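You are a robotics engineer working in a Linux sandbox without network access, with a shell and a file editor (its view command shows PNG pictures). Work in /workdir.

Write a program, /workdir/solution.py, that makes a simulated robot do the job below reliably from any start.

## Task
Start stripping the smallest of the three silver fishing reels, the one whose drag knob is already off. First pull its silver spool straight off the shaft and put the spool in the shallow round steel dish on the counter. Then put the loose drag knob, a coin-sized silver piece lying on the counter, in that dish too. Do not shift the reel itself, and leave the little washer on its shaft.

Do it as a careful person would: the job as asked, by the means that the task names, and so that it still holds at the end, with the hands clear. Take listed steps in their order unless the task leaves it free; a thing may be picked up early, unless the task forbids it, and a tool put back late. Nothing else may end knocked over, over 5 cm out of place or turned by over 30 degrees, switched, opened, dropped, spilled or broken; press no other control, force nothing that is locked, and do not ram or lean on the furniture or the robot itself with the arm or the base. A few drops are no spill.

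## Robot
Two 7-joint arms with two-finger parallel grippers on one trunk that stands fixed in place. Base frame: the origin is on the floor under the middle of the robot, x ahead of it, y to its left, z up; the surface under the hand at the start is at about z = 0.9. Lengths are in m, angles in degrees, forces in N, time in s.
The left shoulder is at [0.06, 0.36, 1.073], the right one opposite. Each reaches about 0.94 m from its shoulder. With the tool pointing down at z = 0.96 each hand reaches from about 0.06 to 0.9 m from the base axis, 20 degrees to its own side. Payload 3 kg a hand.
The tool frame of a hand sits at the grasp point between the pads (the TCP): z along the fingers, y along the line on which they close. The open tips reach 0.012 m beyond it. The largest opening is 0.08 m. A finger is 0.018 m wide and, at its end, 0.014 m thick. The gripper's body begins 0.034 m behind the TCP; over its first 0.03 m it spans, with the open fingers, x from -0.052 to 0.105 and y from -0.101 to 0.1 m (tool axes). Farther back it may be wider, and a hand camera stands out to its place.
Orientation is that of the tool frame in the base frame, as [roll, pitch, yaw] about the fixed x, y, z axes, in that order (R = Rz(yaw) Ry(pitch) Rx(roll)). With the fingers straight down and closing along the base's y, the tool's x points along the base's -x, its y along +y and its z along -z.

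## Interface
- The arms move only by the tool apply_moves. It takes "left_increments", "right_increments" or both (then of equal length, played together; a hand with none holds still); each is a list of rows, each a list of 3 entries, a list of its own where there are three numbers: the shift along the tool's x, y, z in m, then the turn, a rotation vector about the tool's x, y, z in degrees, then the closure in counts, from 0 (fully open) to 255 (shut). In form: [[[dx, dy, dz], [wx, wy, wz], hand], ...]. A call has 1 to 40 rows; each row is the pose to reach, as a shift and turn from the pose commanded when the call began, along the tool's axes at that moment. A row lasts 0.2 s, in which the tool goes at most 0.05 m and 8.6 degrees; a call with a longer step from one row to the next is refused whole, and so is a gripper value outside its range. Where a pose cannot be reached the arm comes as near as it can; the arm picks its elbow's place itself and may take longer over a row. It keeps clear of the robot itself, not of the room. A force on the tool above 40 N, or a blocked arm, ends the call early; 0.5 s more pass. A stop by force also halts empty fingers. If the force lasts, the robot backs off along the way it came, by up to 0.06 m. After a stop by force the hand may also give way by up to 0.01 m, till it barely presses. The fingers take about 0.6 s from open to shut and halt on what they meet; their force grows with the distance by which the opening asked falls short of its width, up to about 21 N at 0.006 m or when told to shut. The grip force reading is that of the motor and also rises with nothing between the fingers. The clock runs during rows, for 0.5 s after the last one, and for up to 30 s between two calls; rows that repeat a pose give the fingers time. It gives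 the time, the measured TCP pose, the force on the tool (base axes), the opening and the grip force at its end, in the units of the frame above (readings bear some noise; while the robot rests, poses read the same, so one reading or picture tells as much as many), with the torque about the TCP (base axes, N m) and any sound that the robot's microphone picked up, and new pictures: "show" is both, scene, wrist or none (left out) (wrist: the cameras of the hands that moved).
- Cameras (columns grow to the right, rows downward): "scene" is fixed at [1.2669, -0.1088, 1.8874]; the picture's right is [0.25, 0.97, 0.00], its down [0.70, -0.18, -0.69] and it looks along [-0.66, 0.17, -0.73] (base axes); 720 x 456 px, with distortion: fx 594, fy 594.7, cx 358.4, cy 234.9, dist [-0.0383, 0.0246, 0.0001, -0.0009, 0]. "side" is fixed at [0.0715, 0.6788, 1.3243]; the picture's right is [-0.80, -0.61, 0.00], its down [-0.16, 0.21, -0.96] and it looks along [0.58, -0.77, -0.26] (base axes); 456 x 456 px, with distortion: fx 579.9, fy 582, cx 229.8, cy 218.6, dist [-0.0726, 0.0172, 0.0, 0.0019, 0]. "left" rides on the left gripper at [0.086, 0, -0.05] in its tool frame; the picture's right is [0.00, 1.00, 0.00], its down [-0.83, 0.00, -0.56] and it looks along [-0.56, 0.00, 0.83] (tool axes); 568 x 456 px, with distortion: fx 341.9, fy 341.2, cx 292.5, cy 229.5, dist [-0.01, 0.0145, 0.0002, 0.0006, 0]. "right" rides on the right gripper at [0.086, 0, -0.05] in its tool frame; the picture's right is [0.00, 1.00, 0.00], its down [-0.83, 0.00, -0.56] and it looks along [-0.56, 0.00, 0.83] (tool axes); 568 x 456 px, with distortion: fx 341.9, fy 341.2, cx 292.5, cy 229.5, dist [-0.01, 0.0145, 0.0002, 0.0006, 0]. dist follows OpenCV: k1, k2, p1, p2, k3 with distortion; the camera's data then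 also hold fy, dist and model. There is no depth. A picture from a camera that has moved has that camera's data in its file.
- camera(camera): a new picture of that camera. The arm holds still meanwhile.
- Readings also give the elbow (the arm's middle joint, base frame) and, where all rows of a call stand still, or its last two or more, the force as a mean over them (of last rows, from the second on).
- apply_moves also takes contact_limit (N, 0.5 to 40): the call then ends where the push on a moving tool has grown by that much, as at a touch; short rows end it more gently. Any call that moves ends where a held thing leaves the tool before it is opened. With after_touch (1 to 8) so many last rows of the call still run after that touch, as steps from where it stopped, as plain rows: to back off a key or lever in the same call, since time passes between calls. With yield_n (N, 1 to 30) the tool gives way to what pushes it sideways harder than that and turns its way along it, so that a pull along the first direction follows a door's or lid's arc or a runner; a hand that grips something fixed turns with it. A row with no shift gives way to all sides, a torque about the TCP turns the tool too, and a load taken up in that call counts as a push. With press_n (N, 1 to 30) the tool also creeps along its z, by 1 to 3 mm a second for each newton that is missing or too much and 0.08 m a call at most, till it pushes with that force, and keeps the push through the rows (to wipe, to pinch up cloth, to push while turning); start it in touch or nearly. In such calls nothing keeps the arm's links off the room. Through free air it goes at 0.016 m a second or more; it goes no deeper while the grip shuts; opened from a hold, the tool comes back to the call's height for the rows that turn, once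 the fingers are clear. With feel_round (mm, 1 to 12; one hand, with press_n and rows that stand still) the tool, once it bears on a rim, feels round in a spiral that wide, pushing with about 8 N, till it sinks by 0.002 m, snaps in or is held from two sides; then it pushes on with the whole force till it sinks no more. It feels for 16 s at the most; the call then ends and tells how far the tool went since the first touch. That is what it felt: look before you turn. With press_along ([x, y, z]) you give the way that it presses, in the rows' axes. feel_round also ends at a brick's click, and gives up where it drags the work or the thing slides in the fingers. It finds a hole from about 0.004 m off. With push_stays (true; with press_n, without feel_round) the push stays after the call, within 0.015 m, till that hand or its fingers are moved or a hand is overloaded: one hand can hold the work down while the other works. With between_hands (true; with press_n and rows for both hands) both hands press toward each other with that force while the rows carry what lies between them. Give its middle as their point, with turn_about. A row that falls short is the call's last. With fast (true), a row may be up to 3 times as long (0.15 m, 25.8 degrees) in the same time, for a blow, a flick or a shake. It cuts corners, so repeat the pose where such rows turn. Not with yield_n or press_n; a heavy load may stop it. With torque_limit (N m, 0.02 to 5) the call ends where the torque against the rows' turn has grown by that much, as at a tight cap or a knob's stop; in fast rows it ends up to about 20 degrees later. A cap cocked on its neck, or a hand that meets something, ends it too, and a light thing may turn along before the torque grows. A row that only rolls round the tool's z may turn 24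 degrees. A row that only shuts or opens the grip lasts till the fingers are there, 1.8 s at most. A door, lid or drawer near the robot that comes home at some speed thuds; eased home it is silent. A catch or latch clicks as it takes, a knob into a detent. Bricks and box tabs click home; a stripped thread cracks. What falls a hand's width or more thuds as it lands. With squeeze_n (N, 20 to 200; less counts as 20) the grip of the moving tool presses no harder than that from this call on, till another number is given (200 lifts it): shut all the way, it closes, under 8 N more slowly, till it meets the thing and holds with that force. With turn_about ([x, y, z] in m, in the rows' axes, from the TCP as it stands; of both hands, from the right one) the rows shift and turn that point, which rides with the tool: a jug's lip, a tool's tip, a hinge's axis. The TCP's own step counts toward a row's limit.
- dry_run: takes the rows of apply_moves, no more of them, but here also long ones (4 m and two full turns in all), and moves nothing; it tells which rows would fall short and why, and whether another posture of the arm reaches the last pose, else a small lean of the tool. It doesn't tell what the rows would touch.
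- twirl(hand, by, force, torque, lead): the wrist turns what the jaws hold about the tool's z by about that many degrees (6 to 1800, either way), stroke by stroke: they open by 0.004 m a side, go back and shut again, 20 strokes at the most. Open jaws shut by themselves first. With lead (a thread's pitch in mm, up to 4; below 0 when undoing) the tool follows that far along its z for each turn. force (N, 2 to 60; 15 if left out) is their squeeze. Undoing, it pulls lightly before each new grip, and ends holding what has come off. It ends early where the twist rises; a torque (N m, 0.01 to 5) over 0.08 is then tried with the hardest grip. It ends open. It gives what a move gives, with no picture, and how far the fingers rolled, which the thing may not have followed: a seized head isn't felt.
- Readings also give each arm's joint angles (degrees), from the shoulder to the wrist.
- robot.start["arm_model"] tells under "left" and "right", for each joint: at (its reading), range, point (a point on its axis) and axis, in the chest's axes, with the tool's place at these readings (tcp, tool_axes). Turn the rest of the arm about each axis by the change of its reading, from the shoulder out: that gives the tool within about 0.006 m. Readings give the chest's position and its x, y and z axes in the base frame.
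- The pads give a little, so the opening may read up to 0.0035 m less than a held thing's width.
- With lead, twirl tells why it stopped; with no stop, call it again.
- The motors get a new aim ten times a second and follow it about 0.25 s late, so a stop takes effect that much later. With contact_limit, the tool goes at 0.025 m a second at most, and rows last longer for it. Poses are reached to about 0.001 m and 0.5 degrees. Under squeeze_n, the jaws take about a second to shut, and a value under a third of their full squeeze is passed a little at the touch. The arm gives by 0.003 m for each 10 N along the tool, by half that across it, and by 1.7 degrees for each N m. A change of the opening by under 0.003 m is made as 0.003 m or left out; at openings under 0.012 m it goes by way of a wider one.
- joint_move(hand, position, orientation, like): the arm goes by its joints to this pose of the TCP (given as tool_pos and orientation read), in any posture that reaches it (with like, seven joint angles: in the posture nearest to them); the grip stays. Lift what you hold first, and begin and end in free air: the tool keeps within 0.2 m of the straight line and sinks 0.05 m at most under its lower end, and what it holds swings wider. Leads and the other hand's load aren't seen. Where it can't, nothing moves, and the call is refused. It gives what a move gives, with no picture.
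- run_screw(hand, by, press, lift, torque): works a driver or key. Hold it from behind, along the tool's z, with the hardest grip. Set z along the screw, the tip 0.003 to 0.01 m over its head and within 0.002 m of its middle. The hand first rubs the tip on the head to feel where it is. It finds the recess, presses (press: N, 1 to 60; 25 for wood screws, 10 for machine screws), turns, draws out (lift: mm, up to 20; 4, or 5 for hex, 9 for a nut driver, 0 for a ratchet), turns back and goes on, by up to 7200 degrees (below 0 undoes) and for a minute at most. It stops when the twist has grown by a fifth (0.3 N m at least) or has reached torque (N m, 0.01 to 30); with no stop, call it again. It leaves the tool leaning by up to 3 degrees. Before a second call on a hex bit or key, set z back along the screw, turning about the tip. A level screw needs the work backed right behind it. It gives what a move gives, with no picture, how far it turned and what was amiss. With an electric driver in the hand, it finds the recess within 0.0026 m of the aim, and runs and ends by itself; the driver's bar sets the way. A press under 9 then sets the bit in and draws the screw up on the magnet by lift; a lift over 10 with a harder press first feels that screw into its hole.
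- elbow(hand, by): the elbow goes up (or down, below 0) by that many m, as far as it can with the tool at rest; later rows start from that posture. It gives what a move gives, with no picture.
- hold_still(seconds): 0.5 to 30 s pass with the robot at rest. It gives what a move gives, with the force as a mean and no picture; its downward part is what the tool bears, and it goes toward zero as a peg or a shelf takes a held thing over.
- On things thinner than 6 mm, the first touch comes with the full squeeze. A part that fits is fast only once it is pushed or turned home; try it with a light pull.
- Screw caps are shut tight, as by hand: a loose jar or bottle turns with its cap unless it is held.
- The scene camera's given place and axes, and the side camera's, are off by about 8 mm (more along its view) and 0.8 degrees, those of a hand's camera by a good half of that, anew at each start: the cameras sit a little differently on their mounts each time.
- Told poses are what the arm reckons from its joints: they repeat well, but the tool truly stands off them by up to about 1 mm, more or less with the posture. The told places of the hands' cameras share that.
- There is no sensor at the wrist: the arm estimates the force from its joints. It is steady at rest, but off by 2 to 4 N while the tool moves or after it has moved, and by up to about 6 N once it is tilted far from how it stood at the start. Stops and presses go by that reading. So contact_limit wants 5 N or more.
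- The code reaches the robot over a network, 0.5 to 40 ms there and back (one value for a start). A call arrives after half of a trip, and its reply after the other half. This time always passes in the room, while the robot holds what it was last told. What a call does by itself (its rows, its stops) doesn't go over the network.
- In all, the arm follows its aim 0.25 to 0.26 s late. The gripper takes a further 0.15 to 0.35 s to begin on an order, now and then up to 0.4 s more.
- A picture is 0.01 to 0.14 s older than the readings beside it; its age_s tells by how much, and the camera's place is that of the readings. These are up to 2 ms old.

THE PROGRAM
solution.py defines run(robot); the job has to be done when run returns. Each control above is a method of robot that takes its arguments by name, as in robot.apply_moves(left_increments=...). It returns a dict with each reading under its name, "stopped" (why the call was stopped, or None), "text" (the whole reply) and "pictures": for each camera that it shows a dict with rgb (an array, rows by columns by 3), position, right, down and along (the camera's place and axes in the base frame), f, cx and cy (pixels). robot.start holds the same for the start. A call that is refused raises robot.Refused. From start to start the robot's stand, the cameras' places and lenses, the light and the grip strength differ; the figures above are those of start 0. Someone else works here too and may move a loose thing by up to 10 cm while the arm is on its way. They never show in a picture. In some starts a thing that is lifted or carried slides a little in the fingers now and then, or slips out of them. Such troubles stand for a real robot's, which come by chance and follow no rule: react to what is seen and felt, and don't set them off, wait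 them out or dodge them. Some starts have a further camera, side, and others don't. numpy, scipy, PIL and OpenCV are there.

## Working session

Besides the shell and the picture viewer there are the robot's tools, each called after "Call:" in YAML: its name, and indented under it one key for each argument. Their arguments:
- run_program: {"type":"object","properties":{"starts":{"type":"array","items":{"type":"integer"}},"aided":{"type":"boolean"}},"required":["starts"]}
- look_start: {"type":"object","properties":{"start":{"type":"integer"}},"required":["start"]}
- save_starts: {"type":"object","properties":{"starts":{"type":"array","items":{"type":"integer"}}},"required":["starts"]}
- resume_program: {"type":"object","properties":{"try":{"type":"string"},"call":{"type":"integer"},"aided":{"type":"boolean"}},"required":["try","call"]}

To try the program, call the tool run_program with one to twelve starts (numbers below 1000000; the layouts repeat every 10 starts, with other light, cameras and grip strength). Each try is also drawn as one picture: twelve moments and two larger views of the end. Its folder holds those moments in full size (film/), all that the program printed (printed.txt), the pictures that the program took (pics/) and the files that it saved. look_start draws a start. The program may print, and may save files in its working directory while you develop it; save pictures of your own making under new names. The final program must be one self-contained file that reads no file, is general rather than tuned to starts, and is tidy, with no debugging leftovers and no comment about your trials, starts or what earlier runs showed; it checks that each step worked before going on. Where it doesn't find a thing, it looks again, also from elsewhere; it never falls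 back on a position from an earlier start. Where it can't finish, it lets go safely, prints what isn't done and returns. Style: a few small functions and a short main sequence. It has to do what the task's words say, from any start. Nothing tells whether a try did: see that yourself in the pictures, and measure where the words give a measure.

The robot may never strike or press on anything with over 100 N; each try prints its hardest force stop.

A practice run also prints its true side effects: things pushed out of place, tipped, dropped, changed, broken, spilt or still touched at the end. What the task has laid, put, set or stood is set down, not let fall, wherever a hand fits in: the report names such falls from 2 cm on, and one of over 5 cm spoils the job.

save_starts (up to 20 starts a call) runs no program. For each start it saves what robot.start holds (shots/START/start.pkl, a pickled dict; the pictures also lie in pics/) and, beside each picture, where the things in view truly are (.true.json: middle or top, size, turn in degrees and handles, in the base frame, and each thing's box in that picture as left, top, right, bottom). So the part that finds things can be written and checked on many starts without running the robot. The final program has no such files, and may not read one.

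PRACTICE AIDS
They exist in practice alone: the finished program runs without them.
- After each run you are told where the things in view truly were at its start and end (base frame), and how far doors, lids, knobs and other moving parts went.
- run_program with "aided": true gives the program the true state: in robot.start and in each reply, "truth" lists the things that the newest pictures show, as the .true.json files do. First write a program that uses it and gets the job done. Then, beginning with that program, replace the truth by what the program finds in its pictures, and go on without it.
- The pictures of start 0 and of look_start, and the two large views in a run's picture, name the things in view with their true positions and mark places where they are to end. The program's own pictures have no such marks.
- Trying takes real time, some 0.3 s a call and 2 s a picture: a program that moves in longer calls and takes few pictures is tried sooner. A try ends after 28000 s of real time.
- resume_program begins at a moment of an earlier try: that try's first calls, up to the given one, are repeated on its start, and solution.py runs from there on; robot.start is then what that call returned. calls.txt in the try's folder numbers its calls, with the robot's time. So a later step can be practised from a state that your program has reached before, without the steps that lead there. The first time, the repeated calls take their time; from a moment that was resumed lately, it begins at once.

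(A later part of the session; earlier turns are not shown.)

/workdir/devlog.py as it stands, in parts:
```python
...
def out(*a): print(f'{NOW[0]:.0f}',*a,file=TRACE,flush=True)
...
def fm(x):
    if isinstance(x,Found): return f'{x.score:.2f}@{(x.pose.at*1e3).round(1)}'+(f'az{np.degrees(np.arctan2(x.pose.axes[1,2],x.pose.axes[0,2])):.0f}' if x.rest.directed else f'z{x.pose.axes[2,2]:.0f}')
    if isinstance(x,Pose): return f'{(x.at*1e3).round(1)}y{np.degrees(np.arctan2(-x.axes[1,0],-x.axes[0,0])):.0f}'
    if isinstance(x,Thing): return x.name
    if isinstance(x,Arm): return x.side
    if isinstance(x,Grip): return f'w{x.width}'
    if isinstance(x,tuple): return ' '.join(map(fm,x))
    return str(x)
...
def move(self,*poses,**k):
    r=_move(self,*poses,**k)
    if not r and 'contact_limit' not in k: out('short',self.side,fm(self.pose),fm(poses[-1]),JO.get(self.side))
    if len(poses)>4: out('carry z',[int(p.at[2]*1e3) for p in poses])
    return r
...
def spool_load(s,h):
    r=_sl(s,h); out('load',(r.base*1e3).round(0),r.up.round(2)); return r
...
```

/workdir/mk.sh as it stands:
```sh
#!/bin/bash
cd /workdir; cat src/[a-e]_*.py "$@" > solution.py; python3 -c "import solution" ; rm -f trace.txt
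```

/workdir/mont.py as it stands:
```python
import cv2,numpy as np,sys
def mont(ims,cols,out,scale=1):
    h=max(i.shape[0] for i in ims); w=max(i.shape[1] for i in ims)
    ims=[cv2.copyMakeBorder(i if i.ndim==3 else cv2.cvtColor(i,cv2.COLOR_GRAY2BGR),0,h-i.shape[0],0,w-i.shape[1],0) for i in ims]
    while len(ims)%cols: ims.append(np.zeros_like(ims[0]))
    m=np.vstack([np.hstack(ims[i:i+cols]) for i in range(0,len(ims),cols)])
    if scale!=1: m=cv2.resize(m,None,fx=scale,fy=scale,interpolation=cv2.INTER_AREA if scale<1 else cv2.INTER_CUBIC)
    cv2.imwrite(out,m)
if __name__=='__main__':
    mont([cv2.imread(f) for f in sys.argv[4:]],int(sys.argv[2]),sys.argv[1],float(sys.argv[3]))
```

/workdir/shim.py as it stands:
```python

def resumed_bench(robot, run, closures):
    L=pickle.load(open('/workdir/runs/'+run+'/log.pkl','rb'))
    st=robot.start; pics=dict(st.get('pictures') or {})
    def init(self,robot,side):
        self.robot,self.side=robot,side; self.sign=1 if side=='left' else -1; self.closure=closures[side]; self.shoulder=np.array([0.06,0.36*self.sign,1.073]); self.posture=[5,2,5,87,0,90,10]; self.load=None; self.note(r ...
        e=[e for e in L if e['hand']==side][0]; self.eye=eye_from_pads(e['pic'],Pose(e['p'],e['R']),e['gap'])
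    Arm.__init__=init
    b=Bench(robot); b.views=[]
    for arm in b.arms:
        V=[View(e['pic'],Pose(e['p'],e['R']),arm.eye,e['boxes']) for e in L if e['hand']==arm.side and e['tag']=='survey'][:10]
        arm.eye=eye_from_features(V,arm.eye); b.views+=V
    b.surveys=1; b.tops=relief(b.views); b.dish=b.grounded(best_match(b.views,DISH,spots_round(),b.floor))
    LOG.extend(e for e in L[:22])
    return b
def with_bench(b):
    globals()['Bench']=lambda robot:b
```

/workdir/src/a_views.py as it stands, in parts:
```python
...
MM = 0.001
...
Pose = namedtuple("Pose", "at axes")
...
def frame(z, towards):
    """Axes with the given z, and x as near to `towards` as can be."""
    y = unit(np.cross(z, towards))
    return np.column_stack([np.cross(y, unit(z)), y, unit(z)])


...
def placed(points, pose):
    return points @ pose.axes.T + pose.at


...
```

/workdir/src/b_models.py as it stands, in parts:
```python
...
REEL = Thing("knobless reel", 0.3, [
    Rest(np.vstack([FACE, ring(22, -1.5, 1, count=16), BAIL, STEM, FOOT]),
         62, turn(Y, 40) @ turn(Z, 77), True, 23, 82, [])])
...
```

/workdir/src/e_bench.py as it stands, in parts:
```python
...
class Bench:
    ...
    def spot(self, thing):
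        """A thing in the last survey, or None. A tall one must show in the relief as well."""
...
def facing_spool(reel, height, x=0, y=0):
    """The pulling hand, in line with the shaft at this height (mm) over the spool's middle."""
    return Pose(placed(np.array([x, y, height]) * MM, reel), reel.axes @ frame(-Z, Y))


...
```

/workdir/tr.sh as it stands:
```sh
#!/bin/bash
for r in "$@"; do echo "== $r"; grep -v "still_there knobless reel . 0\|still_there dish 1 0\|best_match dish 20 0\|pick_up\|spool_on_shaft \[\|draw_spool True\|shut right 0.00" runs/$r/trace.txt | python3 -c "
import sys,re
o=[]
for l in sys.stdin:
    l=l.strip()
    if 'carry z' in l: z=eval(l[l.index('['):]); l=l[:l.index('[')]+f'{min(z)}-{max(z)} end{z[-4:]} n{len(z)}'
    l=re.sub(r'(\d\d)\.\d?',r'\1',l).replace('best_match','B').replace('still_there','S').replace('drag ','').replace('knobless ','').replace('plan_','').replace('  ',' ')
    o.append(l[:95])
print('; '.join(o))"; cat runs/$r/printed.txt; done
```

Call:
run_program:
  starts: [22,23,24,25,26,27]
  aided: true

```text
start 22: the program ran to its end; ended at 408 s after 312 calls; force stops 0; side effects: none; picture: runs/033_start22/film.png
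truly, at the start (base frame, m): small silver reel middle [0.694, 0.064, 0.938], turned -103.0 degrees; small silver reel spool middle [0.722, 0.081, 0.962], turned -103.0 degrees; parts dish middle [0.473, -0.1, 0.911], turned -90.0 degrees; small silver reel drag knob middle [0.757, -0.015, 0.906], turned -90.0 degrees; bronze reel bail middle [0.701, 0.348, 1.0], turned to -0.0 degrees (shut 0.0, open 118.0); bronze reel drag knob middle [0.678, 0.378, 1.002], turned -93.0 degrees; medium silver reel drag knob middle [0.773, -0.181, 0.99], turned -129.0 degrees; bronze reel spool middle [0.682, 0.36, 0.98], turned -93.0 degrees; large silver reel bail middle [0.748, -0.34, 0.996], turned to -0.0 degrees (shut 0.0, open 118.0); medium silver reel spool middle [0.766, -0.196, 0.97], turned -129.0 degrees; large silver reel drag knob middle [0.777, -0.316, 1.005], turned -115.0 degrees; medium silver reel bail middle [0.788, -0.208, 0.979], turned to -0.0 degrees (shut 0.0, open 118.0); crumpled tissue middle [0.665, -0.272, 0.912], its own corners [[0.686, -0.201, 0.911], [0.731, -0.221, 0.914], [0.639, -0.338, 0.9], [0.619, -0.344, 0.91]], 20% lying open; medium silver reel rotor middle [0.761, -0.209, 0.953], turned to -0.0 degrees (shut 0.0, open 360.0); bronze reel rotor middle [0.686, 0.344, 0.96], turned to -0.0 degrees (shut 0.0, open 360.0); large silver reel spool middle [0.775, -0.335, 0.982], turned -115.0 degrees
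truly, at the end (base frame, m): small silver reel middle [0.693, 0.062, 0.938], turned -105.0 degrees; small silver reel spool middle [0.453, -0.1, 0.923], turned -151.0 degrees; parts dish middle [0.473, -0.1, 0.911], turned -90.0 degrees; small silver reel drag knob middle [0.497, -0.1, 0.91], turned -1.0 degrees; bronze reel spool middle [0.682, 0.36, 0.98], turned -93.0 degrees; bronze reel bail middle [0.701, 0.348, 1.0], turned to -0.0 degrees (shut 0.0, open 118.0); bronze reel rotor middle [0.686, 0.344, 0.96], turned to -0.0 degrees (shut 0.0, open 360.0); bronze reel middle [0.648, 0.332, 0.949], turned -93.0 degrees; large silver reel bail middle [0.748, -0.34, 0.996], turned to -0.0 degrees (shut 0.0, open 118.0); bronze reel crank middle [0.688, 0.367, 0.917], turned to -0.0 degrees (shut 0.0, open 360.0); crumpled tissue middle [0.665, -0.272, 0.912], its own corners [[0.686, -0.201, 0.911], [0.731, -0.221, 0.914], [0.639, -0.338, 0.9], [0.619, -0.344, 0.91]], 20% lying open; banner middle [0.548, 0.67, 0.983], its own corners [[0.455, 0.846, 0.982], [0.396, 0.554, 0.979], [0.634, 0.5, 0.981], [0.693, 0.793, 0.984]], 100% lying open; large silver reel drag knob middle [0.777, -0.316, 1.005], turned -115.0 degrees; large silver reel spool middle [0.775, -0.335, 0.982], turned -115.0 degrees; large silver reel rotor middle [0.773, -0.352, 0.962], turned to 0.0 degrees (shut 0.0, open 360.0); pen middle [0.71, -0.46, 0.904], turned -145.0 degrees
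truly, parts that move: bronze reel bail turns from 0 (shut) to 118 (open) degrees: -0 at the start, -0 to -0 on the way, -0 at the end; large silver reel bail turns from 0 (shut) to 118 (open) degrees: -0 at the start, -0 to -0 on the way, -0 at the end; medium silver reel bail turns from 0 (shut) to 118 (open) degrees: -0 at the start, -0 to -0 on the way, -0 at the end; medium silver reel rotor turns from 0 (shut) to 360 (open) degrees: -0 at the start, -0 to -0 on the way, -0 at the end; bronze reel rotor turns from 0 (shut) to 360 (open) degrees: -0 at the start, -0 to -0 on the way, -0 at the end; bronze reel crank turns from 0 (shut) to 360 (open) degrees: -0 at the start, -0 to -0 on the way, -0 at the end; bronze reel grip turns from 0 (shut) to 360 (open) degrees: 0 at the start, 0 to 0 on the way, 0 at the end; small silver reel bail turns from 0 (shut) to 118 (open) degrees: -0 at the start, -0 to -0 on the way, -0 at the end

start 23: the program ran to its end; ended at 423 s after 304 calls; force stops 0; side effects: none; picture: runs/033_start23/film.png
truly, at the start (base frame, m): small silver reel middle [0.644, 0.064, 0.938], turned -103.0 degrees; small silver reel spool middle [0.672, 0.08, 0.962], turned -103.0 degrees; parts dish middle [0.423, -0.1, 0.911], turned -90.0 degrees; small silver reel drag knob middle [0.707, -0.015, 0.906], turned -90.0 degrees; large silver reel bail middle [0.698, -0.34, 0.996], turned to -0.0 degrees (shut 0.0, open 118.0); crumpled tissue middle [0.615, -0.273, 0.912], its own corners [[0.636, -0.202, 0.911], [0.681, -0.221, 0.914], [0.589, -0.338, 0.9], [0.569, -0.344, 0.91]], 20% lying open; large silver reel drag knob middle [0.727, -0.316, 1.005], turned -115.0 degrees; large silver reel spool middle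 [0.725, -0.335, 0.982], turned -115.0 degrees; medium silver reel drag knob middle [0.723, -0.181, 0.99], turned -129.0 degrees; medium silver reel spool middle [0.716, -0.196, 0.97], turned -129.0 degrees; medium silver reel rotor middle [0.711, -0.209, 0.953], turned to -0.0 degrees (shut 0.0, open 360.0); medium silver reel bail middle [0.738, -0.208, 0.979], turned to -0.0 degrees (shut 0.0, open 118.0); medium silver reel middle [0.68, -0.199, 0.943], turned -129.0 degrees; large silver reel rotor middle [0.723, -0.352, 0.962], turned to 0.0 degrees (shut 0.0, open 360.0); medium silver reel anti-reverse switch middle [0.722, -0.235, 0.939], turned to -22.0 degrees (shut -22.0, open 22.0); bronze reel bail middle [0.651, 0.348, 1.0], turned to -0.0 degrees (shut 0.0, open 118.0)
truly, at the end (base frame, m): small silver reel middle [0.642, 0.062, 0.938], turned -106.0 degrees; small silver reel spool middle [0.441, -0.107, 0.925], turned 70.0 degrees; parts dish middle [0.425, -0.1, 0.911], turned -90.0 degrees; small silver reel drag knob middle [0.414, -0.08, 0.91], turned -70.0 degrees; bronze reel drag knob middle [0.628, 0.377, 1.002], turned -93.0 degrees; bronze reel spool middle [0.632, 0.359, 0.98], turned -93.0 degrees; bronze reel bail middle [0.651, 0.348, 1.0], turned to -0.0 degrees (shut 0.0, open 118.0); bronze reel rotor middle [0.636, 0.344, 0.96], turned to -0.0 degrees (shut 0.0, open 360.0); large silver reel bail middle [0.698, -0.34, 0.996], turned to -0.0 degrees (shut 0.0, open 118.0); bronze reel middle [0.598, 0.332, 0.949], turned -93.0 degrees; bronze reel anti-reverse switch middle [0.664, 0.327, 0.944], turned to -22.0 degrees (shut -22.0, open 22.0); bronze reel crank middle [0.638, 0.366, 0.917], turned to -0.0 degrees (shut 0.0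, open 360.0); bronze reel grip middle [0.641, 0.421, 0.917], turned to 0.0 degrees (shut 0.0, open 360.0); large silver reel drag knob middle [0.727, -0.316, 1.005], turned -115.0 degrees; crumpled tissue middle [0.615, -0.273, 0.912], its own corners [[0.636, -0.202, 0.911], [0.681, -0.221, 0.914], [0.589, -0.338, 0.9], [0.569, -0.344, 0.91]], 20% lying open; large silver reel spool middle [0.725, -0.335, 0.982], turned -115.0 degrees
truly, parts that move: large silver reel bail turns from 0 (shut) to 118 (open) degrees: -0 at the start, -0 to -0 on the way, -0 at the end; medium silver reel rotor turns from 0 (shut) to 360 (open) degrees: -0 at the start, -0 to -0 on the way, -0 at the end; medium silver reel bail turns from 0 (shut) to 118 (open) degrees: -0 at the start, -0 to -0 on the way, -0 at the end; large silver reel rotor turns from 0 (shut) to 360 (open) degrees: 0 at the start, 0 to 0 on the way, 0 at the end; medium silver reel anti-reverse switch turns from -22 (shut) to 22 (open) degrees: -22 at the start, -22 to -22 on the way, -22 at the end; bronze reel bail turns from 0 (shut) to 118 (open) degrees: -0 at the start, -0 to -0 on the way, -0 at the end; bronze reel rotor turns from 0 (shut) to 360 (open) degrees: -0 at the start, -0 to -0 on the way, -0 at the end; bronze reel anti-reverse switch turns from -22 (shut) to 22 (open) degrees: -22 at the start, -22 to -22 on the way, -22 at the end

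start 24: the program ran to its end; ended at 327 s after 241 calls; force stops 0; side effects: none; picture: runs/033_start24/film.png
truly, at the start (base frame, m): small silver reel middle [0.694, 0.114, 0.938], turned -103.0 degrees; small silver reel spool middle [0.722, 0.13, 0.962], turned -103.0 degrees; parts dish middle [0.473, -0.05, 0.911], turned -90.0 degrees; small silver reel drag knob middle [0.757, 0.035, 0.906], turned -90.0 degrees; bronze reel drag knob middle [0.678, 0.427, 1.002], turned -93.0 degrees; bronze reel bail middle [0.701, 0.398, 1.0], turned to -0.0 degrees (shut 0.0, open 118.0); bronze reel spool middle [0.682, 0.409, 0.98], turned -93.0 degrees; bronze reel rotor middle [0.686, 0.394, 0.96], turned to -0.0 degrees (shut 0.0, open 360.0); crumpled tissue middle [0.665, -0.223, 0.912], its own corners [[0.686, -0.152, 0.911], [0.731, -0.171, 0.914], [0.639, -0.289, 0.9], [0.619, -0.294, 0.91]], 20% lying open; large silver reel bail middle [0.748, -0.29, 0.996], turned to -0.0 degrees (shut 0.0, open 118.0); bronze reel middle [0.648, 0.382, 0.949], turned -93.0 degrees; large silver reel drag knob middle [0.777, -0.266, 1.005], turned -115.0 degrees; bronze reel anti-reverse switch middle [0.714, 0.377, 0.944], turned to -22.0 degrees (shut -22.0, open 22.0); medium silver reel drag knob middle [0.773, -0.131, 0.99], turned -129.0 degrees; medium silver reel spool middle [0.766, -0.146, 0.97], turned -129.0 degrees; large silver reel spool middle [0.775, -0.285, 0.982], turned -115.0 degrees
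truly, at the end (base frame, m): small silver reel middle [0.693, 0.111, 0.938], turned -106.0 degrees; small silver reel spool middle [0.455, -0.06, 0.923], turned -151.0 degrees; parts dish middle [0.474, -0.051, 0.911], turned -90.0 degrees; small silver reel drag knob middle [0.494, -0.038, 0.91], turned -151.0 degrees; bronze reel drag knob middle [0.678, 0.427, 1.002], turned -93.0 degrees; bronze reel spool middle [0.682, 0.409, 0.98], turned -93.0 degrees; bronze reel bail middle [0.701, 0.398, 1.0], turned to -0.0 degrees (shut 0.0, open 118.0); bronze reel rotor middle [0.686, 0.394, 0.96], turned to -0.0 degrees (shut 0.0, open 360.0); bronze reel middle [0.648, 0.382, 0.949], turned -93.0 degrees; bronze reel anti-reverse switch middle [0.714, 0.377, 0.944], turned to -22.0 degrees (shut -22.0, open 22.0); bronze reel crank middle [0.688, 0.416, 0.917], turned to -0.0 degrees (shut 0.0, open 360.0); large silver reel bail middle [0.748, -0.29, 0.996], turned to -0.0 degrees (shut 0.0, open 118.0); bronze reel grip middle [0.691, 0.471, 0.917], turned to 0.0 degrees (shut 0.0, open 360.0); crumpled tissue middle [0.665, -0.223, 0.912], its own corners [[0.686, -0.152, 0.911], [0.731, -0.171, 0.914], [0.639, -0.289, 0.9], [0.619, -0.294, 0.91]], 20% lying open; pen middle [0.71, -0.41, 0.904], turned -145.0 degrees; large silver reel drag knob middle [0.777, -0.266, 1.005], turned -115.0 degrees
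truly, parts that move: bronze reel bail turns from 0 (shut) to 118 (open) degrees: -0 at the start, -0 to -0 on the way, -0 at the end; bronze reel rotor turns from 0 (shut) to 360 (open) degrees: -0 at the start, -0 to -0 on the way, -0 at the end; large silver reel bail turns from 0 (shut) to 118 (open) degrees: -0 at the start, -0 to -0 on the way, -0 at the end; bronze reel anti-reverse switch turns from -22 (shut) to 22 (open) degrees: -22 at the start, -22 to -22 on the way, -22 at the end; medium silver reel rotor turns from 0 (shut) to 360 (open) degrees: -0 at the start, -0 to -0 on the way, -0 at the end; bronze reel crank turns from 0 (shut) to 360 (open) degrees: -0 at the start, -0 to -0 on the way, -0 at the end; bronze reel grip turns from 0 (shut) to 360 (open) degrees: 0 at the start, 0 to 0 on the way, 0 at the end; small silver reel bail turns from 0 (shut) to 118 (open) degrees: -0 at the start, -0 to -0 on the way, -0 at the end

start 25: the program ran to its end; ended at 418 s after 310 calls; force stops 0; side effects: none; picture: runs/033_start25/film.png
truly, at the start (base frame, m): small silver reel middle [0.694, 0.064, 0.938], turned -103.0 degrees; small silver reel spool middle [0.722, 0.08, 0.962], turned -103.0 degrees; parts dish middle [0.473, -0.1, 0.911], turned -90.0 degrees; small silver reel drag knob middle [0.757, -0.015, 0.906], turned -90.0 degrees; bronze reel drag knob middle [0.678, 0.377, 1.002], turned -93.0 degrees; medium silver reel drag knob middle [0.773, -0.181, 0.99], turned -129.0 degrees; bronze reel bail middle [0.701, 0.348, 1.0], turned to -0.0 degrees (shut 0.0, open 118.0); bronze reel spool middle [0.682, 0.359, 0.98], turned -93.0 degrees; medium silver reel spool middle [0.766, -0.196, 0.97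], turned -129.0 degrees; large silver reel bail middle [0.748, -0.34, 0.996], turned to -0.0 degrees (shut 0.0, open 118.0); medium silver reel bail middle [0.788, -0.208, 0.979], turned to -0.0 degrees (shut 0.0, open 118.0); large silver reel drag knob middle [0.777, -0.316, 1.005], turned -115.0 degrees; bronze reel rotor middle [0.686, 0.344, 0.96], turned to -0.0 degrees (shut 0.0, open 360.0); medium silver reel rotor middle [0.761, -0.209, 0.953], turned to -0.0 degrees (shut 0.0, open 360.0); crumpled tissue middle [0.665, -0.273, 0.912], its own corners [[0.686, -0.202, 0.911], [0.731, -0.221, 0.914], [0.639, -0.339, 0.9], [0.619, -0.344, 0.91]], 20% lying open; bronze reel middle [0.648, 0.332, 0.949], turned -93.0 degrees
truly, at the end (base frame, m): small silver reel middle [0.693, 0.062, 0.938], turned -105.0 degrees; small silver reel spool middle [0.454, -0.102, 0.926], turned -81.0 degrees; parts dish middle [0.474, -0.099, 0.911], turned -90.0 degrees; small silver reel drag knob middle [0.501, -0.099, 0.91], turned -7.0 degrees; bronze reel drag knob middle [0.678, 0.377, 1.002], turned -93.0 degrees; bronze reel spool middle [0.682, 0.359, 0.98], turned -93.0 degrees; bronze reel bail middle [0.701, 0.348, 1.0], turned to -0.0 degrees (shut 0.0, open 118.0); bronze reel rotor middle [0.686, 0.344, 0.96], turned to -0.0 degrees (shut 0.0, open 360.0); bronze reel middle [0.648, 0.332, 0.949], turned -93.0 degrees; large silver reel bail middle [0.748, -0.34, 0.996], turned to -0.0 degrees (shut 0.0, open 118.0); bronze reel crank middle [0.688, 0.366, 0.917], turned to -0.0 degrees (shut 0.0, open 360.0); bronze reel anti-reverse switch middle [0.714, 0.327, 0.944], turned to -22.0 degrees (shut -22.0, open 22.0); crumpled tissue middle [0.665, -0.273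, 0.912], its own corners [[0.686, -0.202, 0.911], [0.731, -0.221, 0.914], [0.639, -0.339, 0.9], [0.619, -0.344, 0.91]], 20% lying open; bronze reel grip middle [0.691, 0.421, 0.917], turned to 0.0 degrees (shut 0.0, open 360.0); banner middle [0.549, 0.67, 0.983], its own corners [[0.455, 0.846, 0.982], [0.396, 0.554, 0.979], [0.634, 0.5, 0.981], [0.693, 0.793, 0.984]], 100% lying open; large silver reel drag knob middle [0.777, -0.316, 1.005], turned -115.0 degrees
truly, parts that move: bronze reel bail turns from 0 (shut) to 118 (open) degrees: -0 at the start, -0 to -0 on the way, -0 at the end; large silver reel bail turns from 0 (shut) to 118 (open) degrees: -0 at the start, -0 to -0 on the way, -0 at the end; medium silver reel bail turns from 0 (shut) to 118 (open) degrees: -0 at the start, -0 to -0 on the way, -0 at the end; bronze reel rotor turns from 0 (shut) to 360 (open) degrees: -0 at the start, -0 to -0 on the way, -0 at the end; medium silver reel rotor turns from 0 (shut) to 360 (open) degrees: -0 at the start, -0 to -0 on the way, -0 at the end; bronze reel crank turns from 0 (shut) to 360 (open) degrees: -0 at the start, -0 to -0 on the way, -0 at the end; bronze reel anti-reverse switch turns from -22 (shut) to 22 (open) degrees: -22 at the start, -22 to -22 on the way, -22 at the end; bronze reel grip turns from 0 (shut) to 360 (open) degrees: 0 at the start, 0 to 0 on the way, 0 at the end

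start 26: the program ran to its end; ended at 327 s after 239 calls; force stops 0; side effects: none; picture: runs/033_start26/film.png
truly, at the start (base frame, m): small silver reel middle [0.644, 0.064, 0.938], turned -103.0 degrees; small silver reel spool middle [0.672, 0.08, 0.962], turned -103.0 degrees; parts dish middle [0.423, -0.1, 0.911], turned -90.0 degrees; small silver reel drag knob middle [0.707, -0.015, 0.906], turned -90.0 degrees; large silver reel bail middle [0.698, -0.34, 0.996], turned to -0.0 degrees (shut 0.0, open 118.0); large silver reel drag knob middle [0.727, -0.316, 1.005], turned -115.0 degrees; bronze reel bail middle [0.651, 0.348, 1.0], turned to -0.0 degrees (shut 0.0, open 118.0); large silver reel spool middle [0.725, -0.335, 0.982], turned -115.0 degrees; medium silver reel drag knob middle [0.723, -0.181, 0.99], turned -129.0 degrees; bronze reel drag knob middle [0.628, 0.377, 1.002], turned -93.0 degrees; medium silver reel bail middle [0.738, -0.208, 0.979], turned to -0.0 degrees (shut 0.0, open 118.0); medium silver reel spool middle [0.716, -0.196, 0.97], turned -129.0 degrees; bronze reel spool middle [0.632, 0.359, 0.98], turned -93.0 degrees; bronze reel rotor middle [0.636, 0.344, 0.96], turned to -0.0 degrees (shut 0.0, open 360.0); large silver reel rotor middle [0.723, -0.352, 0.962], turned to 0.0 degrees (shut 0.0, open 360.0); medium silver reel rotor middle [0.711, -0.209, 0.953], turned to -0.0 degrees (shut 0.0, open 360.0)
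truly, at the end (base frame, m): small silver reel middle [0.641, 0.063, 0.938], turned -105.0 degrees; small silver reel spool middle [0.407, -0.113, 0.923], turned -148.0 degrees; parts dish middle [0.426, -0.101, 0.911], turned -90.0 degrees; small silver reel drag knob middle [0.446, -0.09, 0.91], turned -163.0 degrees; bronze reel drag knob middle [0.628, 0.377, 1.002], turned -93.0 degrees; bronze reel spool middle [0.632, 0.359, 0.98], turned -93.0 degrees; bronze reel bail middle [0.651, 0.348, 1.0], turned to -0.0 degrees (shut 0.0, open 118.0); bronze reel rotor middle [0.636, 0.344, 0.96], turned to -0.0 degrees (shut 0.0, open 360.0); large silver reel bail middle [0.698, -0.34, 0.996], turned to -0.0 degrees (shut 0.0, open 118.0); bronze reel middle [0.598, 0.332, 0.949], turned -93.0 degrees; bronze reel anti-reverse switch middle [0.664, 0.327, 0.944], turned to -22.0 degrees (shut -22.0, open 22.0); bronze reel crank middle [0.638, 0.366, 0.917], turned to -0.0 degrees (shut 0.0, open 360.0); large silver reel drag knob middle [0.727, -0.316, 1.005], turned -115.0 degrees; crumpled tissue middle [0.615, -0.273, 0.912], its own corners [[0.636, -0.202, 0.911], [0.681, -0.221, 0.914], [0.589, -0.338, 0.9], [0.569, -0.344, 0.91]], 20% lying open; large silver reel spool middle [0.725, -0.335, 0.982], turned -115.0 degrees; large silver reel rotor middle [0.723, -0.352, 0.962], turned to 0.0 degrees (shut 0.0, open 360.0)
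truly, parts that move: large silver reel bail turns from 0 (shut) to 118 (open) degrees: -0 at the start, -0 to -0 on the way, -0 at the end; bronze reel bail turns from 0 (shut) to 118 (open) degrees: -0 at the start, -0 to -0 on the way, -0 at the end; medium silver reel bail turns from 0 (shut) to 118 (open) degrees: -0 at the start, -0 to -0 on the way, -0 at the end; bronze reel rotor turns from 0 (shut) to 360 (open) degrees: -0 at the start, -0 to -0 on the way, -0 at the end; large silver reel rotor turns from 0 (shut) to 360 (open) degrees: 0 at the start, 0 to 0 on the way, 0 at the end; medium silver reel rotor turns from 0 (shut) to 360 (open) degrees: -0 at the start, -0 to -0 on the way, -0 at the end; bronze reel anti-reverse switch turns from -22 (shut) to 22 (open) degrees: -22 at the start, -22 to -22 on the way, -22 at the end; bronze reel crank turns from 0 (shut) to 360 (open) degrees: -0 at the start, -0 to -0 on the way, -0 at the end

start 27: the program ran to its end; ended at 329 s after 239 calls; force stops 0; side effects: none; picture: runs/033_start27/film.png
truly, at the start (base frame, m): small silver reel middle [0.694, 0.114, 0.938], turned -103.0 degrees; small silver reel spool middle [0.722, 0.13, 0.962], turned -103.0 degrees; parts dish middle [0.473, -0.05, 0.911], turned -90.0 degrees; small silver reel drag knob middle [0.757, 0.035, 0.906], turned -90.0 degrees; bronze reel drag knob middle [0.678, 0.427, 1.002], turned -93.0 degrees; bronze reel bail middle [0.701, 0.398, 1.0], turned to -0.0 degrees (shut 0.0, open 118.0); bronze reel spool middle [0.682, 0.409, 0.98], turned -93.0 degrees; bronze reel rotor middle [0.686, 0.394, 0.96], turned to -0.0 degrees (shut 0.0, open 360.0); bronze reel middle [0.648, 0.382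, 0.949], turned -93.0 degrees; bronze reel anti-reverse switch middle [0.714, 0.377, 0.944], turned to -22.0 degrees (shut -22.0, open 22.0); crumpled tissue middle [0.665, -0.223, 0.912], its own corners [[0.686, -0.152, 0.911], [0.731, -0.171, 0.914], [0.639, -0.289, 0.9], [0.619, -0.294, 0.91]], 20% lying open; large silver reel bail middle [0.748, -0.29, 0.996], turned to -0.0 degrees (shut 0.0, open 118.0); bronze reel crank middle [0.688, 0.416, 0.917], turned to -0.0 degrees (shut 0.0, open 360.0); large silver reel drag knob middle [0.777, -0.266, 1.005], turned -115.0 degrees; bronze reel grip middle [0.691, 0.471, 0.917], turned to 0.0 degrees (shut 0.0, open 360.0); medium silver reel drag knob middle [0.773, -0.131, 0.99], turned -129.0 degrees
truly, at the end (base frame, m): small silver reel middle [0.693, 0.111, 0.938], turned -106.0 degrees; small silver reel spool middle [0.455, -0.061, 0.923], turned -159.0 degrees; parts dish middle [0.473, -0.051, 0.911], turned -91.0 degrees; small silver reel drag knob middle [0.501, -0.05, 0.91], turned -1.0 degrees; bronze reel drag knob middle [0.678, 0.427, 1.002], turned -93.0 degrees; bronze reel spool middle [0.682, 0.409, 0.98], turned -93.0 degrees; bronze reel bail middle [0.701, 0.398, 1.0], turned to -0.0 degrees (shut 0.0, open 118.0); bronze reel rotor middle [0.686, 0.394, 0.96], turned to -0.0 degrees (shut 0.0, open 360.0); bronze reel middle [0.648, 0.382, 0.949], turned -93.0 degrees; bronze reel anti-reverse switch middle [0.714, 0.377, 0.944], turned to -22.0 degrees (shut -22.0, open 22.0); large silver reel bail middle [0.748, -0.29, 0.996], turned to -0.0 degrees (shut 0.0, open 118.0); bronze reel crank middle [0.688, 0.416, 0.917], turned to -0.0 degrees (shut 0.0, open 360.0); bronze reel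 grip middle [0.691, 0.471, 0.917], turned to 0.0 degrees (shut 0.0, open 360.0); crumpled tissue middle [0.665, -0.223, 0.912], its own corners [[0.686, -0.152, 0.911], [0.731, -0.171, 0.914], [0.639, -0.289, 0.9], [0.619, -0.294, 0.91]], 20% lying open; pen middle [0.71, -0.41, 0.904], turned -145.0 degrees; large silver reel drag knob middle [0.777, -0.266, 1.005], turned -115.0 degrees
truly, parts that move: bronze reel bail turns from 0 (shut) to 118 (open) degrees: -0 at the start, -0 to -0 on the way, -0 at the end; bronze reel rotor turns from 0 (shut) to 360 (open) degrees: -0 at the start, -0 to -0 on the way, -0 at the end; bronze reel anti-reverse switch turns from -22 (shut) to 22 (open) degrees: -22 at the start, -22 to -22 on the way, -22 at the end; large silver reel bail turns from 0 (shut) to 118 (open) degrees: -0 at the start, -0 to -0 on the way, -0 at the end; bronze reel crank turns from 0 (shut) to 360 (open) degrees: -0 at the start, -0 to -0 on the way, -0 at the end; bronze reel grip turns from 0 (shut) to 360 (open) degrees: 0 at the start, 0 to 0 on the way, 0 at the end; small silver reel bail turns from 0 (shut) to 118 (open) degrees: -0 at the start, -0 to -0 on the way, -0 at the end; small silver reel grip turns from 0 (shut) to 360 (open) degrees: 0 at the start, -10.8 to 1.1 on the way, -9.9 at the end
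```

```bash
cd /workdir; ./tr.sh 033_start2{2,3,4,5,6,7}
```

```text
== 033_start22
51 B reel 20 0.43@[721 79 961]az94; 101 shut left 0.0429 [719 84 965]y78; 101 load [ 0. -0. 27] [-0. 0. -1.]; 116 STOP stopped in row 10 (left hand): the held thing left the tool; the comma [580 136 992 ]y; 116 short left [580 136 992 ]y33 [580 135 991]y33 [2, 9, 22, 120, -4, 52, 60]; 116 take_aside None; 116 STOP stopped in row 1 (left hand): the held thing left the tool; the comman [ 580 136 1012]; 116 short left [ 580 136 1012]y33 [ 580  136 1090 ]y33 [1, 7, 22, 119, -4, 54, 59]; 166 B spool 20 0.50@[424 104 917]z-1; 166 grasp left w43 0 [424 104 924]y-0; 200 S spool 3 0.56@[424 104 917]z-1; 200 S spool 1 0.70@[424 104 917]z-1; 204 shut left 0.0426 [424 104 924]y0; 204 set_down [452 -99 928]y0; 208 carry z 953-953 end[953, 953, 953, 953] n12; 213 touch [452 -99 928]y0; 265 B spool 20 0.50@[452 -99 921 ]z-1; 265 B knob 20 0.50@[757 -16 899]z1; 265 grasp right w27 12 [757 -12 912]y90; 303 S knob 3 0.51@[757 -14 900 ]z1; 303 S knob 1 0.47@[758 -15 900 ]z1; 308 touch [757 -11 913]y90; 309 shut right 0.0261 [757 -11 913]y90; 309 set_down [493 -99 916]y180; 313 carry z 941-941 end[941, 941, 941, 941] n15; 318 touch [493 -99 917]y180; 373 B spool 20 0.57@[ 452 -100  920]z-1; 373 B knob 20 0.50@[497 -99 902]z1
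== 033_start23
51 B reel 20 0.42@[672 80 961]az94; 103 shut left 0.0437 [669 85 966]y77; 103 load [ 0. -0. 27] [-0. 0. -1.]; 117 STOP stopped in row 10 (left hand): the held thing left the tool; the comma [530 137 989]y3; 117 short left [530 137 989]y33 [530 137 990 ]y33 [-14, 1, 39, 130, -1, 48, 59]; 117 take_aside None; 169 B spool 20 0.40@[656 144 920]az-37; 169 grasp left w44 12 [651 148 921]y-37; 205 S spool 3 0.44@[657 143 919]az-39; 205 S spool 1 0.41@[658 143 919]az-39; 211 shut left 0.0433 [653 148 921]y-38; 211 set_down [ 435 -106 925]y-24; 216 carry z 950-978 end[954, 954, 954, 950] n18; 221 touch [ 436 -106 924]y-23; 276 B spool 20 0.31@[ 441 -106 924]az-23; 276 B knob 20 0.52@[707 -15 899]z1; 276 grasp right w27 0 [707 -15 910]y110; 315 S knob 3 0.50@[707 -14 898]z1; 315 S knob 1 0.58@[707 -15 898]z1; 320 touch [707 -14 912]y110; 321 shut right 0.0258 [707 -14 912]y110; 321 set_down [412 -78 914]y125; 326 carry z 939-967 end[967, 967, 967, 967] n17; 333 touch [412 -79 916 ]y125; 387 B spool 20 0.38@[ 442 -106 923]az-23; 387 B knob 20 0.62@[414 -79 901]z1
== 033_start24
52 B reel 20 0.47@[720 129 961]az94; 102 shut left 0.0438 [720 133 965]y78; 102 load [ 0. -0. 27] [-0. 0. -1.]; 116 load [ 4. 0. 28] [-0.03 -0.02 -1. ]; 116 take_aside None; 116 set_down [456 -57 931]y33; 121 carry z 956-960 end[960, 956, 956, 956] n15; 127 touch [457 -57 931]y33; 180 B spool 20 0.54@[453 -60 922]z1; 180 B knob 20 0.64@[755 34 898]z1; 180 grasp left w27 0 [755 34 911]y90; 219 S knob 3 0.43@[757 34 899]z1; 219 S knob 1 0.52@[757 34 899]z1; 224 touch [757 35 912]y90; 226 shut left 0.0264 [757 34 912]y90; 226 set_down [493 -38 915]y30; 230 carry z 940-940 end[940, 940, 940, 940] n15; 235 touch [493 -38 916]y30; 292 B spool 20 0.53@[453 -60 922]z1; 292 B knob 20 0.52@[493 -37 902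]z1
== 033_start25
51 B reel 20 0.44@[720 80 960]az94; 102 shut left 0.0434 [719 85 966]y78; 102 load [ 0. -0. 27] [-0. 0. -1.]; 117 STOP stopped in row 8 (left hand): the held thing left the tool; the comman [597 135 995]y3; 117 short left [597 135 995]y39 [580 135 991]y33 [18, 10, 3, 117, 6, 52, 57]; 117 take_aside None; 169 B spool 20 0.31@[606  6.5 920]az-170; 169 grasp right w44 0 [616  8.2 921]y10; 204 S spool 3 0.49@[606  5.7 921]az-171; 204 S spool 1 0.55@[606  5.7 921]az-171; 209 shut right 0.0428 [615  7.2 921]y9; 209 set_down [461 -97 925]y9; 212 carry z 950-950 end[950, 950, 950, 950] n11; 218 touch [461 -96 925]y9; 273 B spool 20 0.37@[ 453 -102 923 ]az-172; 273 B knob 20 0.51@[757 -15 898]z1; 273 grasp right w27 12 [756 -11 912]y110; 311 S knob 3 0.51@[757 -15 900 ]z1; 311 S knob 1 0.44@[757 -14 900 ]z1; 317 touch [756 -11 914 ]y110; 318 shut right 0.0246 [755 -11 914]y110; 318 set_down [498 -99 916]y-175; 322 carry z 941-941 end[941, 941, 941, 941] n15; 327 touch [498 -98 920 ]y-175; 383 B spool 20 0.35@[ 453 -101 923]az-171; 383 B knob 20 0.53@[501 -98 902]z1
== 033_start26
52 B reel 20 0.39@[672 79 961 ]az95; 103 shut left 0.0426 [667 86 966]y78; 103 load [ 0. 0. 27] [-0. 0. -1.]; 117 load [ 3. 1. 28] [-0.  -0.04 -1. ]; 117 take_aside None; 117 set_down [ 407 -109  931]y33; 121 carry z 956-956 end[956, 956, 956, 956] n16; 127 touch [ 407 -108 931]y33; 182 B spool 20 0.50@[ 406 -112 921]z1; 182 B knob 20 0.60@[708 -16 899]z1; 182 grasp right w27 0 [708 -16 911]y110; 222 S knob 3 0.48@[708 -13 899 ]z1; 222 S knob 1 0.61@[707 -14 899 ]z1; 227 touch [708 -13 912]y110; 229 shut right 0.0254 [708 -14 912]y110; 229 set_down [445 -88 915]y35; 233 carry z 940-940 end[940, 940, 940, 940] n15; 238 touch [444 -88 916]y35; 292 B spool 20 0.44@[ 408 -113 922]z1; 292 B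 knob 20 0.47@[447 -90 902]z1
== 033_start27
53 B reel 20 0.43@[719 131 960]az94; 104 shut left 0.0428 [720 134 966]y77; 104 load [ 0. 0. 27] [ 0. -0. -1.]; 118 load [ 5. 1. 28] [-0.06 -0.05 -1. ]; 118 take_aside None; 118 set_down [457 -57 933]y33; 123 carry z 958-962 end[962, 962, 958, 958] n15; 128 touch [457 -57 931]y33; 183 B spool 20 0.51@[454 -59 921]z1; 183 B knob 20 0.61@[756 37 897]z1; 183 grasp right w27 12 [756 40 913]y90; 222 S knob 3 0.51@[755 36 900]z1; 222 S knob 1 0.55@[756 36 900]z1; 227 touch [755 38 913]y90; 228 shut right 0.026 [756 38 913]y90; 228 set_down [496 -48 917]y180; 232 carry z 942-942 end[942, 942, 942, 942] n15; 238 touch [496 -47 917]y180; 293 B spool 20 0.49@[454 -59 920]z1; 293 B knob 20 0.59@[500 -47 900]z1
```

```bash
cd /workdir; awk '$2>104 && $2<119' runs/033_start22/calls.txt; cat > exp8.py <<'EOF'

def run(robot):
    b=resumed_bench(robot,'033_start22',dict(left=255,right=190))
    reel=b.spot(REEL).pose
    a=b.arms[0]; a.load=spool_load(reel,facing_spool(reel,7)); out(fm(a.pose),a.gap)
    p0=a.pose
    aside = placed(np.array([140, 0, 65]) * MM, reel)
    for i in range(4):
        a.move(Pose(aside, frame(-Z, p0.axes[:, 0] - X)), pace=0.025); out(fm(a.pose),a.gap,bool(a.load))
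        if not a.load: break
        a.move(p0,pace=0.025); out(fm(a.pose),a.gap,bool(a.load))
    print(open('trace.txt').read())
EOF
./mk.sh devlog.py shim.py exp8.py; python3 mont.py v/a.png 3 0.7 runs/033_start22/film/* 2>&1 | tail -1; ls runs/033_start22/film
```

```text
85 105.2 s apply_moves
86 106.3 s apply_moves
87 107.8 s apply_moves
88 109.1 s apply_moves
89 111.8 s joint_move
90 112.7 s apply_moves
91 115.6 s apply_moves
92 116.3 s apply_moves
93 117.6 s apply_moves
00_0s.png
01_16s.png
02_34s.png
03_77s.png
04_95s.png
05_113s.png
06_135s.png
07_159s.png
08_214s.png
09_295s.png
10_348s.png
11_408s.png
```

Call:
resume_program:
  try: "033_start22"
  call: 90
  aided: true

```text
start 22: the program ran to its end; ended at 153 s after 8 calls; force stops 0; side effects: reel small spool is still touched; picture: runs/034_start22/film.png
truly, at the start (base frame, m): small silver reel middle [0.694, 0.064, 0.938], turned -103.0 degrees; small silver reel spool middle [0.722, 0.081, 0.962], turned -103.0 degrees; parts dish middle [0.473, -0.1, 0.911], turned -90.0 degrees; small silver reel drag knob middle [0.757, -0.015, 0.906], turned -90.0 degrees; bronze reel bail middle [0.701, 0.348, 1.0], turned to -0.0 degrees (shut 0.0, open 118.0); bronze reel drag knob middle [0.678, 0.378, 1.002], turned -93.0 degrees; medium silver reel drag knob middle [0.773, -0.181, 0.99], turned -129.0 degrees; bronze reel spool middle [0.682, 0.36, 0.98], turned -93.0 degrees; large silver reel bail middle [0.748, -0.34, 0.996], turned to -0.0 degrees (shut 0.0, open 118.0); medium silver reel spool middle [0.766, -0.196, 0.97], turned -129.0 degrees; large silver reel drag knob middle [0.777, -0.316, 1.005], turned -115.0 degrees; medium silver reel bail middle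 [0.788, -0.208, 0.979], turned to -0.0 degrees (shut 0.0, open 118.0); crumpled tissue middle [0.665, -0.272, 0.912], its own corners [[0.686, -0.201, 0.911], [0.731, -0.221, 0.914], [0.639, -0.338, 0.9], [0.619, -0.344, 0.91]], 20% lying open; medium silver reel rotor middle [0.761, -0.209, 0.953], turned to -0.0 degrees (shut 0.0, open 360.0); bronze reel rotor middle [0.686, 0.344, 0.96], turned to -0.0 degrees (shut 0.0, open 360.0); large silver reel spool middle [0.775, -0.335, 0.982], turned -115.0 degrees
truly, at the end (base frame, m): small silver reel middle [0.693, 0.062, 0.938], turned -105.0 degrees; small silver reel spool middle [0.717, 0.125, 1.01], turned -114.0 degrees; parts dish middle [0.473, -0.1, 0.911], turned -90.0 degrees; small silver reel drag knob middle [0.757, -0.015, 0.906], turned -90.0 degrees; small silver reel bail middle [0.74, 0.09, 0.958], turned to -0.0 degrees (shut 0.0, open 118.0); small silver reel washer middle [0.721, 0.076, 0.96], turned -105.0 degrees; small silver reel rotor middle [0.721, 0.065, 0.946], turned to -3.3 degrees (shut 0.0, open 360.0); small silver reel grip middle [0.737, 0.123, 0.913], turned to 6.0 degrees (shut 0.0, open 360.0); small silver reel crank middle [0.727, 0.082, 0.913], turned to -0.6 degrees (shut 0.0, open 360.0); bronze reel middle [0.648, 0.332, 0.949], turned -93.0 degrees; bronze reel bail middle [0.701, 0.348, 1.0], turned to -0.0 degrees (shut 0.0, open 118.0); bronze reel rotor middle [0.686, 0.344, 0.96], turned to -0.0 degrees (shut 0.0, open 360.0); torn tissue scrap middle [0.732, -0.079, 0.906], its own corners [[0.704, -0.092, 0.902], [0.739, -0.105, 0.9], [0.748, -0.074, 0.902], [0.729, -0.052, 0.9]], 64% lying open; bronze reel spool middle [0.682, 0.36, 0.98], turned -93.0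 degrees; bronze reel drag knob middle [0.678, 0.378, 1.002], turned -93.0 degrees; bronze reel crank middle [0.688, 0.367, 0.917], turned to -0.0 degrees (shut 0.0, open 360.0)
truly, parts that move: bronze reel bail turns from 0 (shut) to 118 (open) degrees: -0 at the start, -0 to -0 on the way, -0 at the end; large silver reel bail turns from 0 (shut) to 118 (open) degrees: -0 at the start, -0 to -0 on the way, -0 at the end; medium silver reel bail turns from 0 (shut) to 118 (open) degrees: -0 at the start, -0 to -0 on the way, -0 at the end; medium silver reel rotor turns from 0 (shut) to 360 (open) degrees: -0 at the start, -0 to -0 on the way, -0 at the end; bronze reel rotor turns from 0 (shut) to 360 (open) degrees: -0 at the start, -0 to -0 on the way, -0 at the end; bronze reel crank turns from 0 (shut) to 360 (open) degrees: -0 at the start, -0 to -0 on the way, -0 at the end; bronze reel grip turns from 0 (shut) to 360 (open) degrees: 0 at the start, 0 to 0 on the way, 0 at the end; small silver reel bail turns from 0 (shut) to 118 (open) degrees: -0 at the start, -0 to -0 on the way, -0 at the end
113 best_match dish 20 0.71@[473.5 -99.7 898.8]z1 
113 best_match knobless reel 20 0.43@[721.2  79.6 961.6]az94 
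113 load [ 0.  0. 27.] [-0.  0. -1.]
113 [ 716.   128.5 1019.4]y78 0.0429
136 [580.7 136.9 992. ]y33 0.0426 True
138 [ 715.7  129.  1019.1]y78 0.0426 True
141 [580.7 136.5 991.2]y33 0.0426 True
143 [ 716.1  128.9 1019.2]y78 0.0426 True
146 [580.2 136.  990.7]y33 0.0426 True
148 [ 716.5  128.4 1019. ]y78 0.0426 True
151 [581.1 136.6 991.4]y33 0.0426 True
153 [ 715.9  128.1 1019.3]y78 0.0426 True
```

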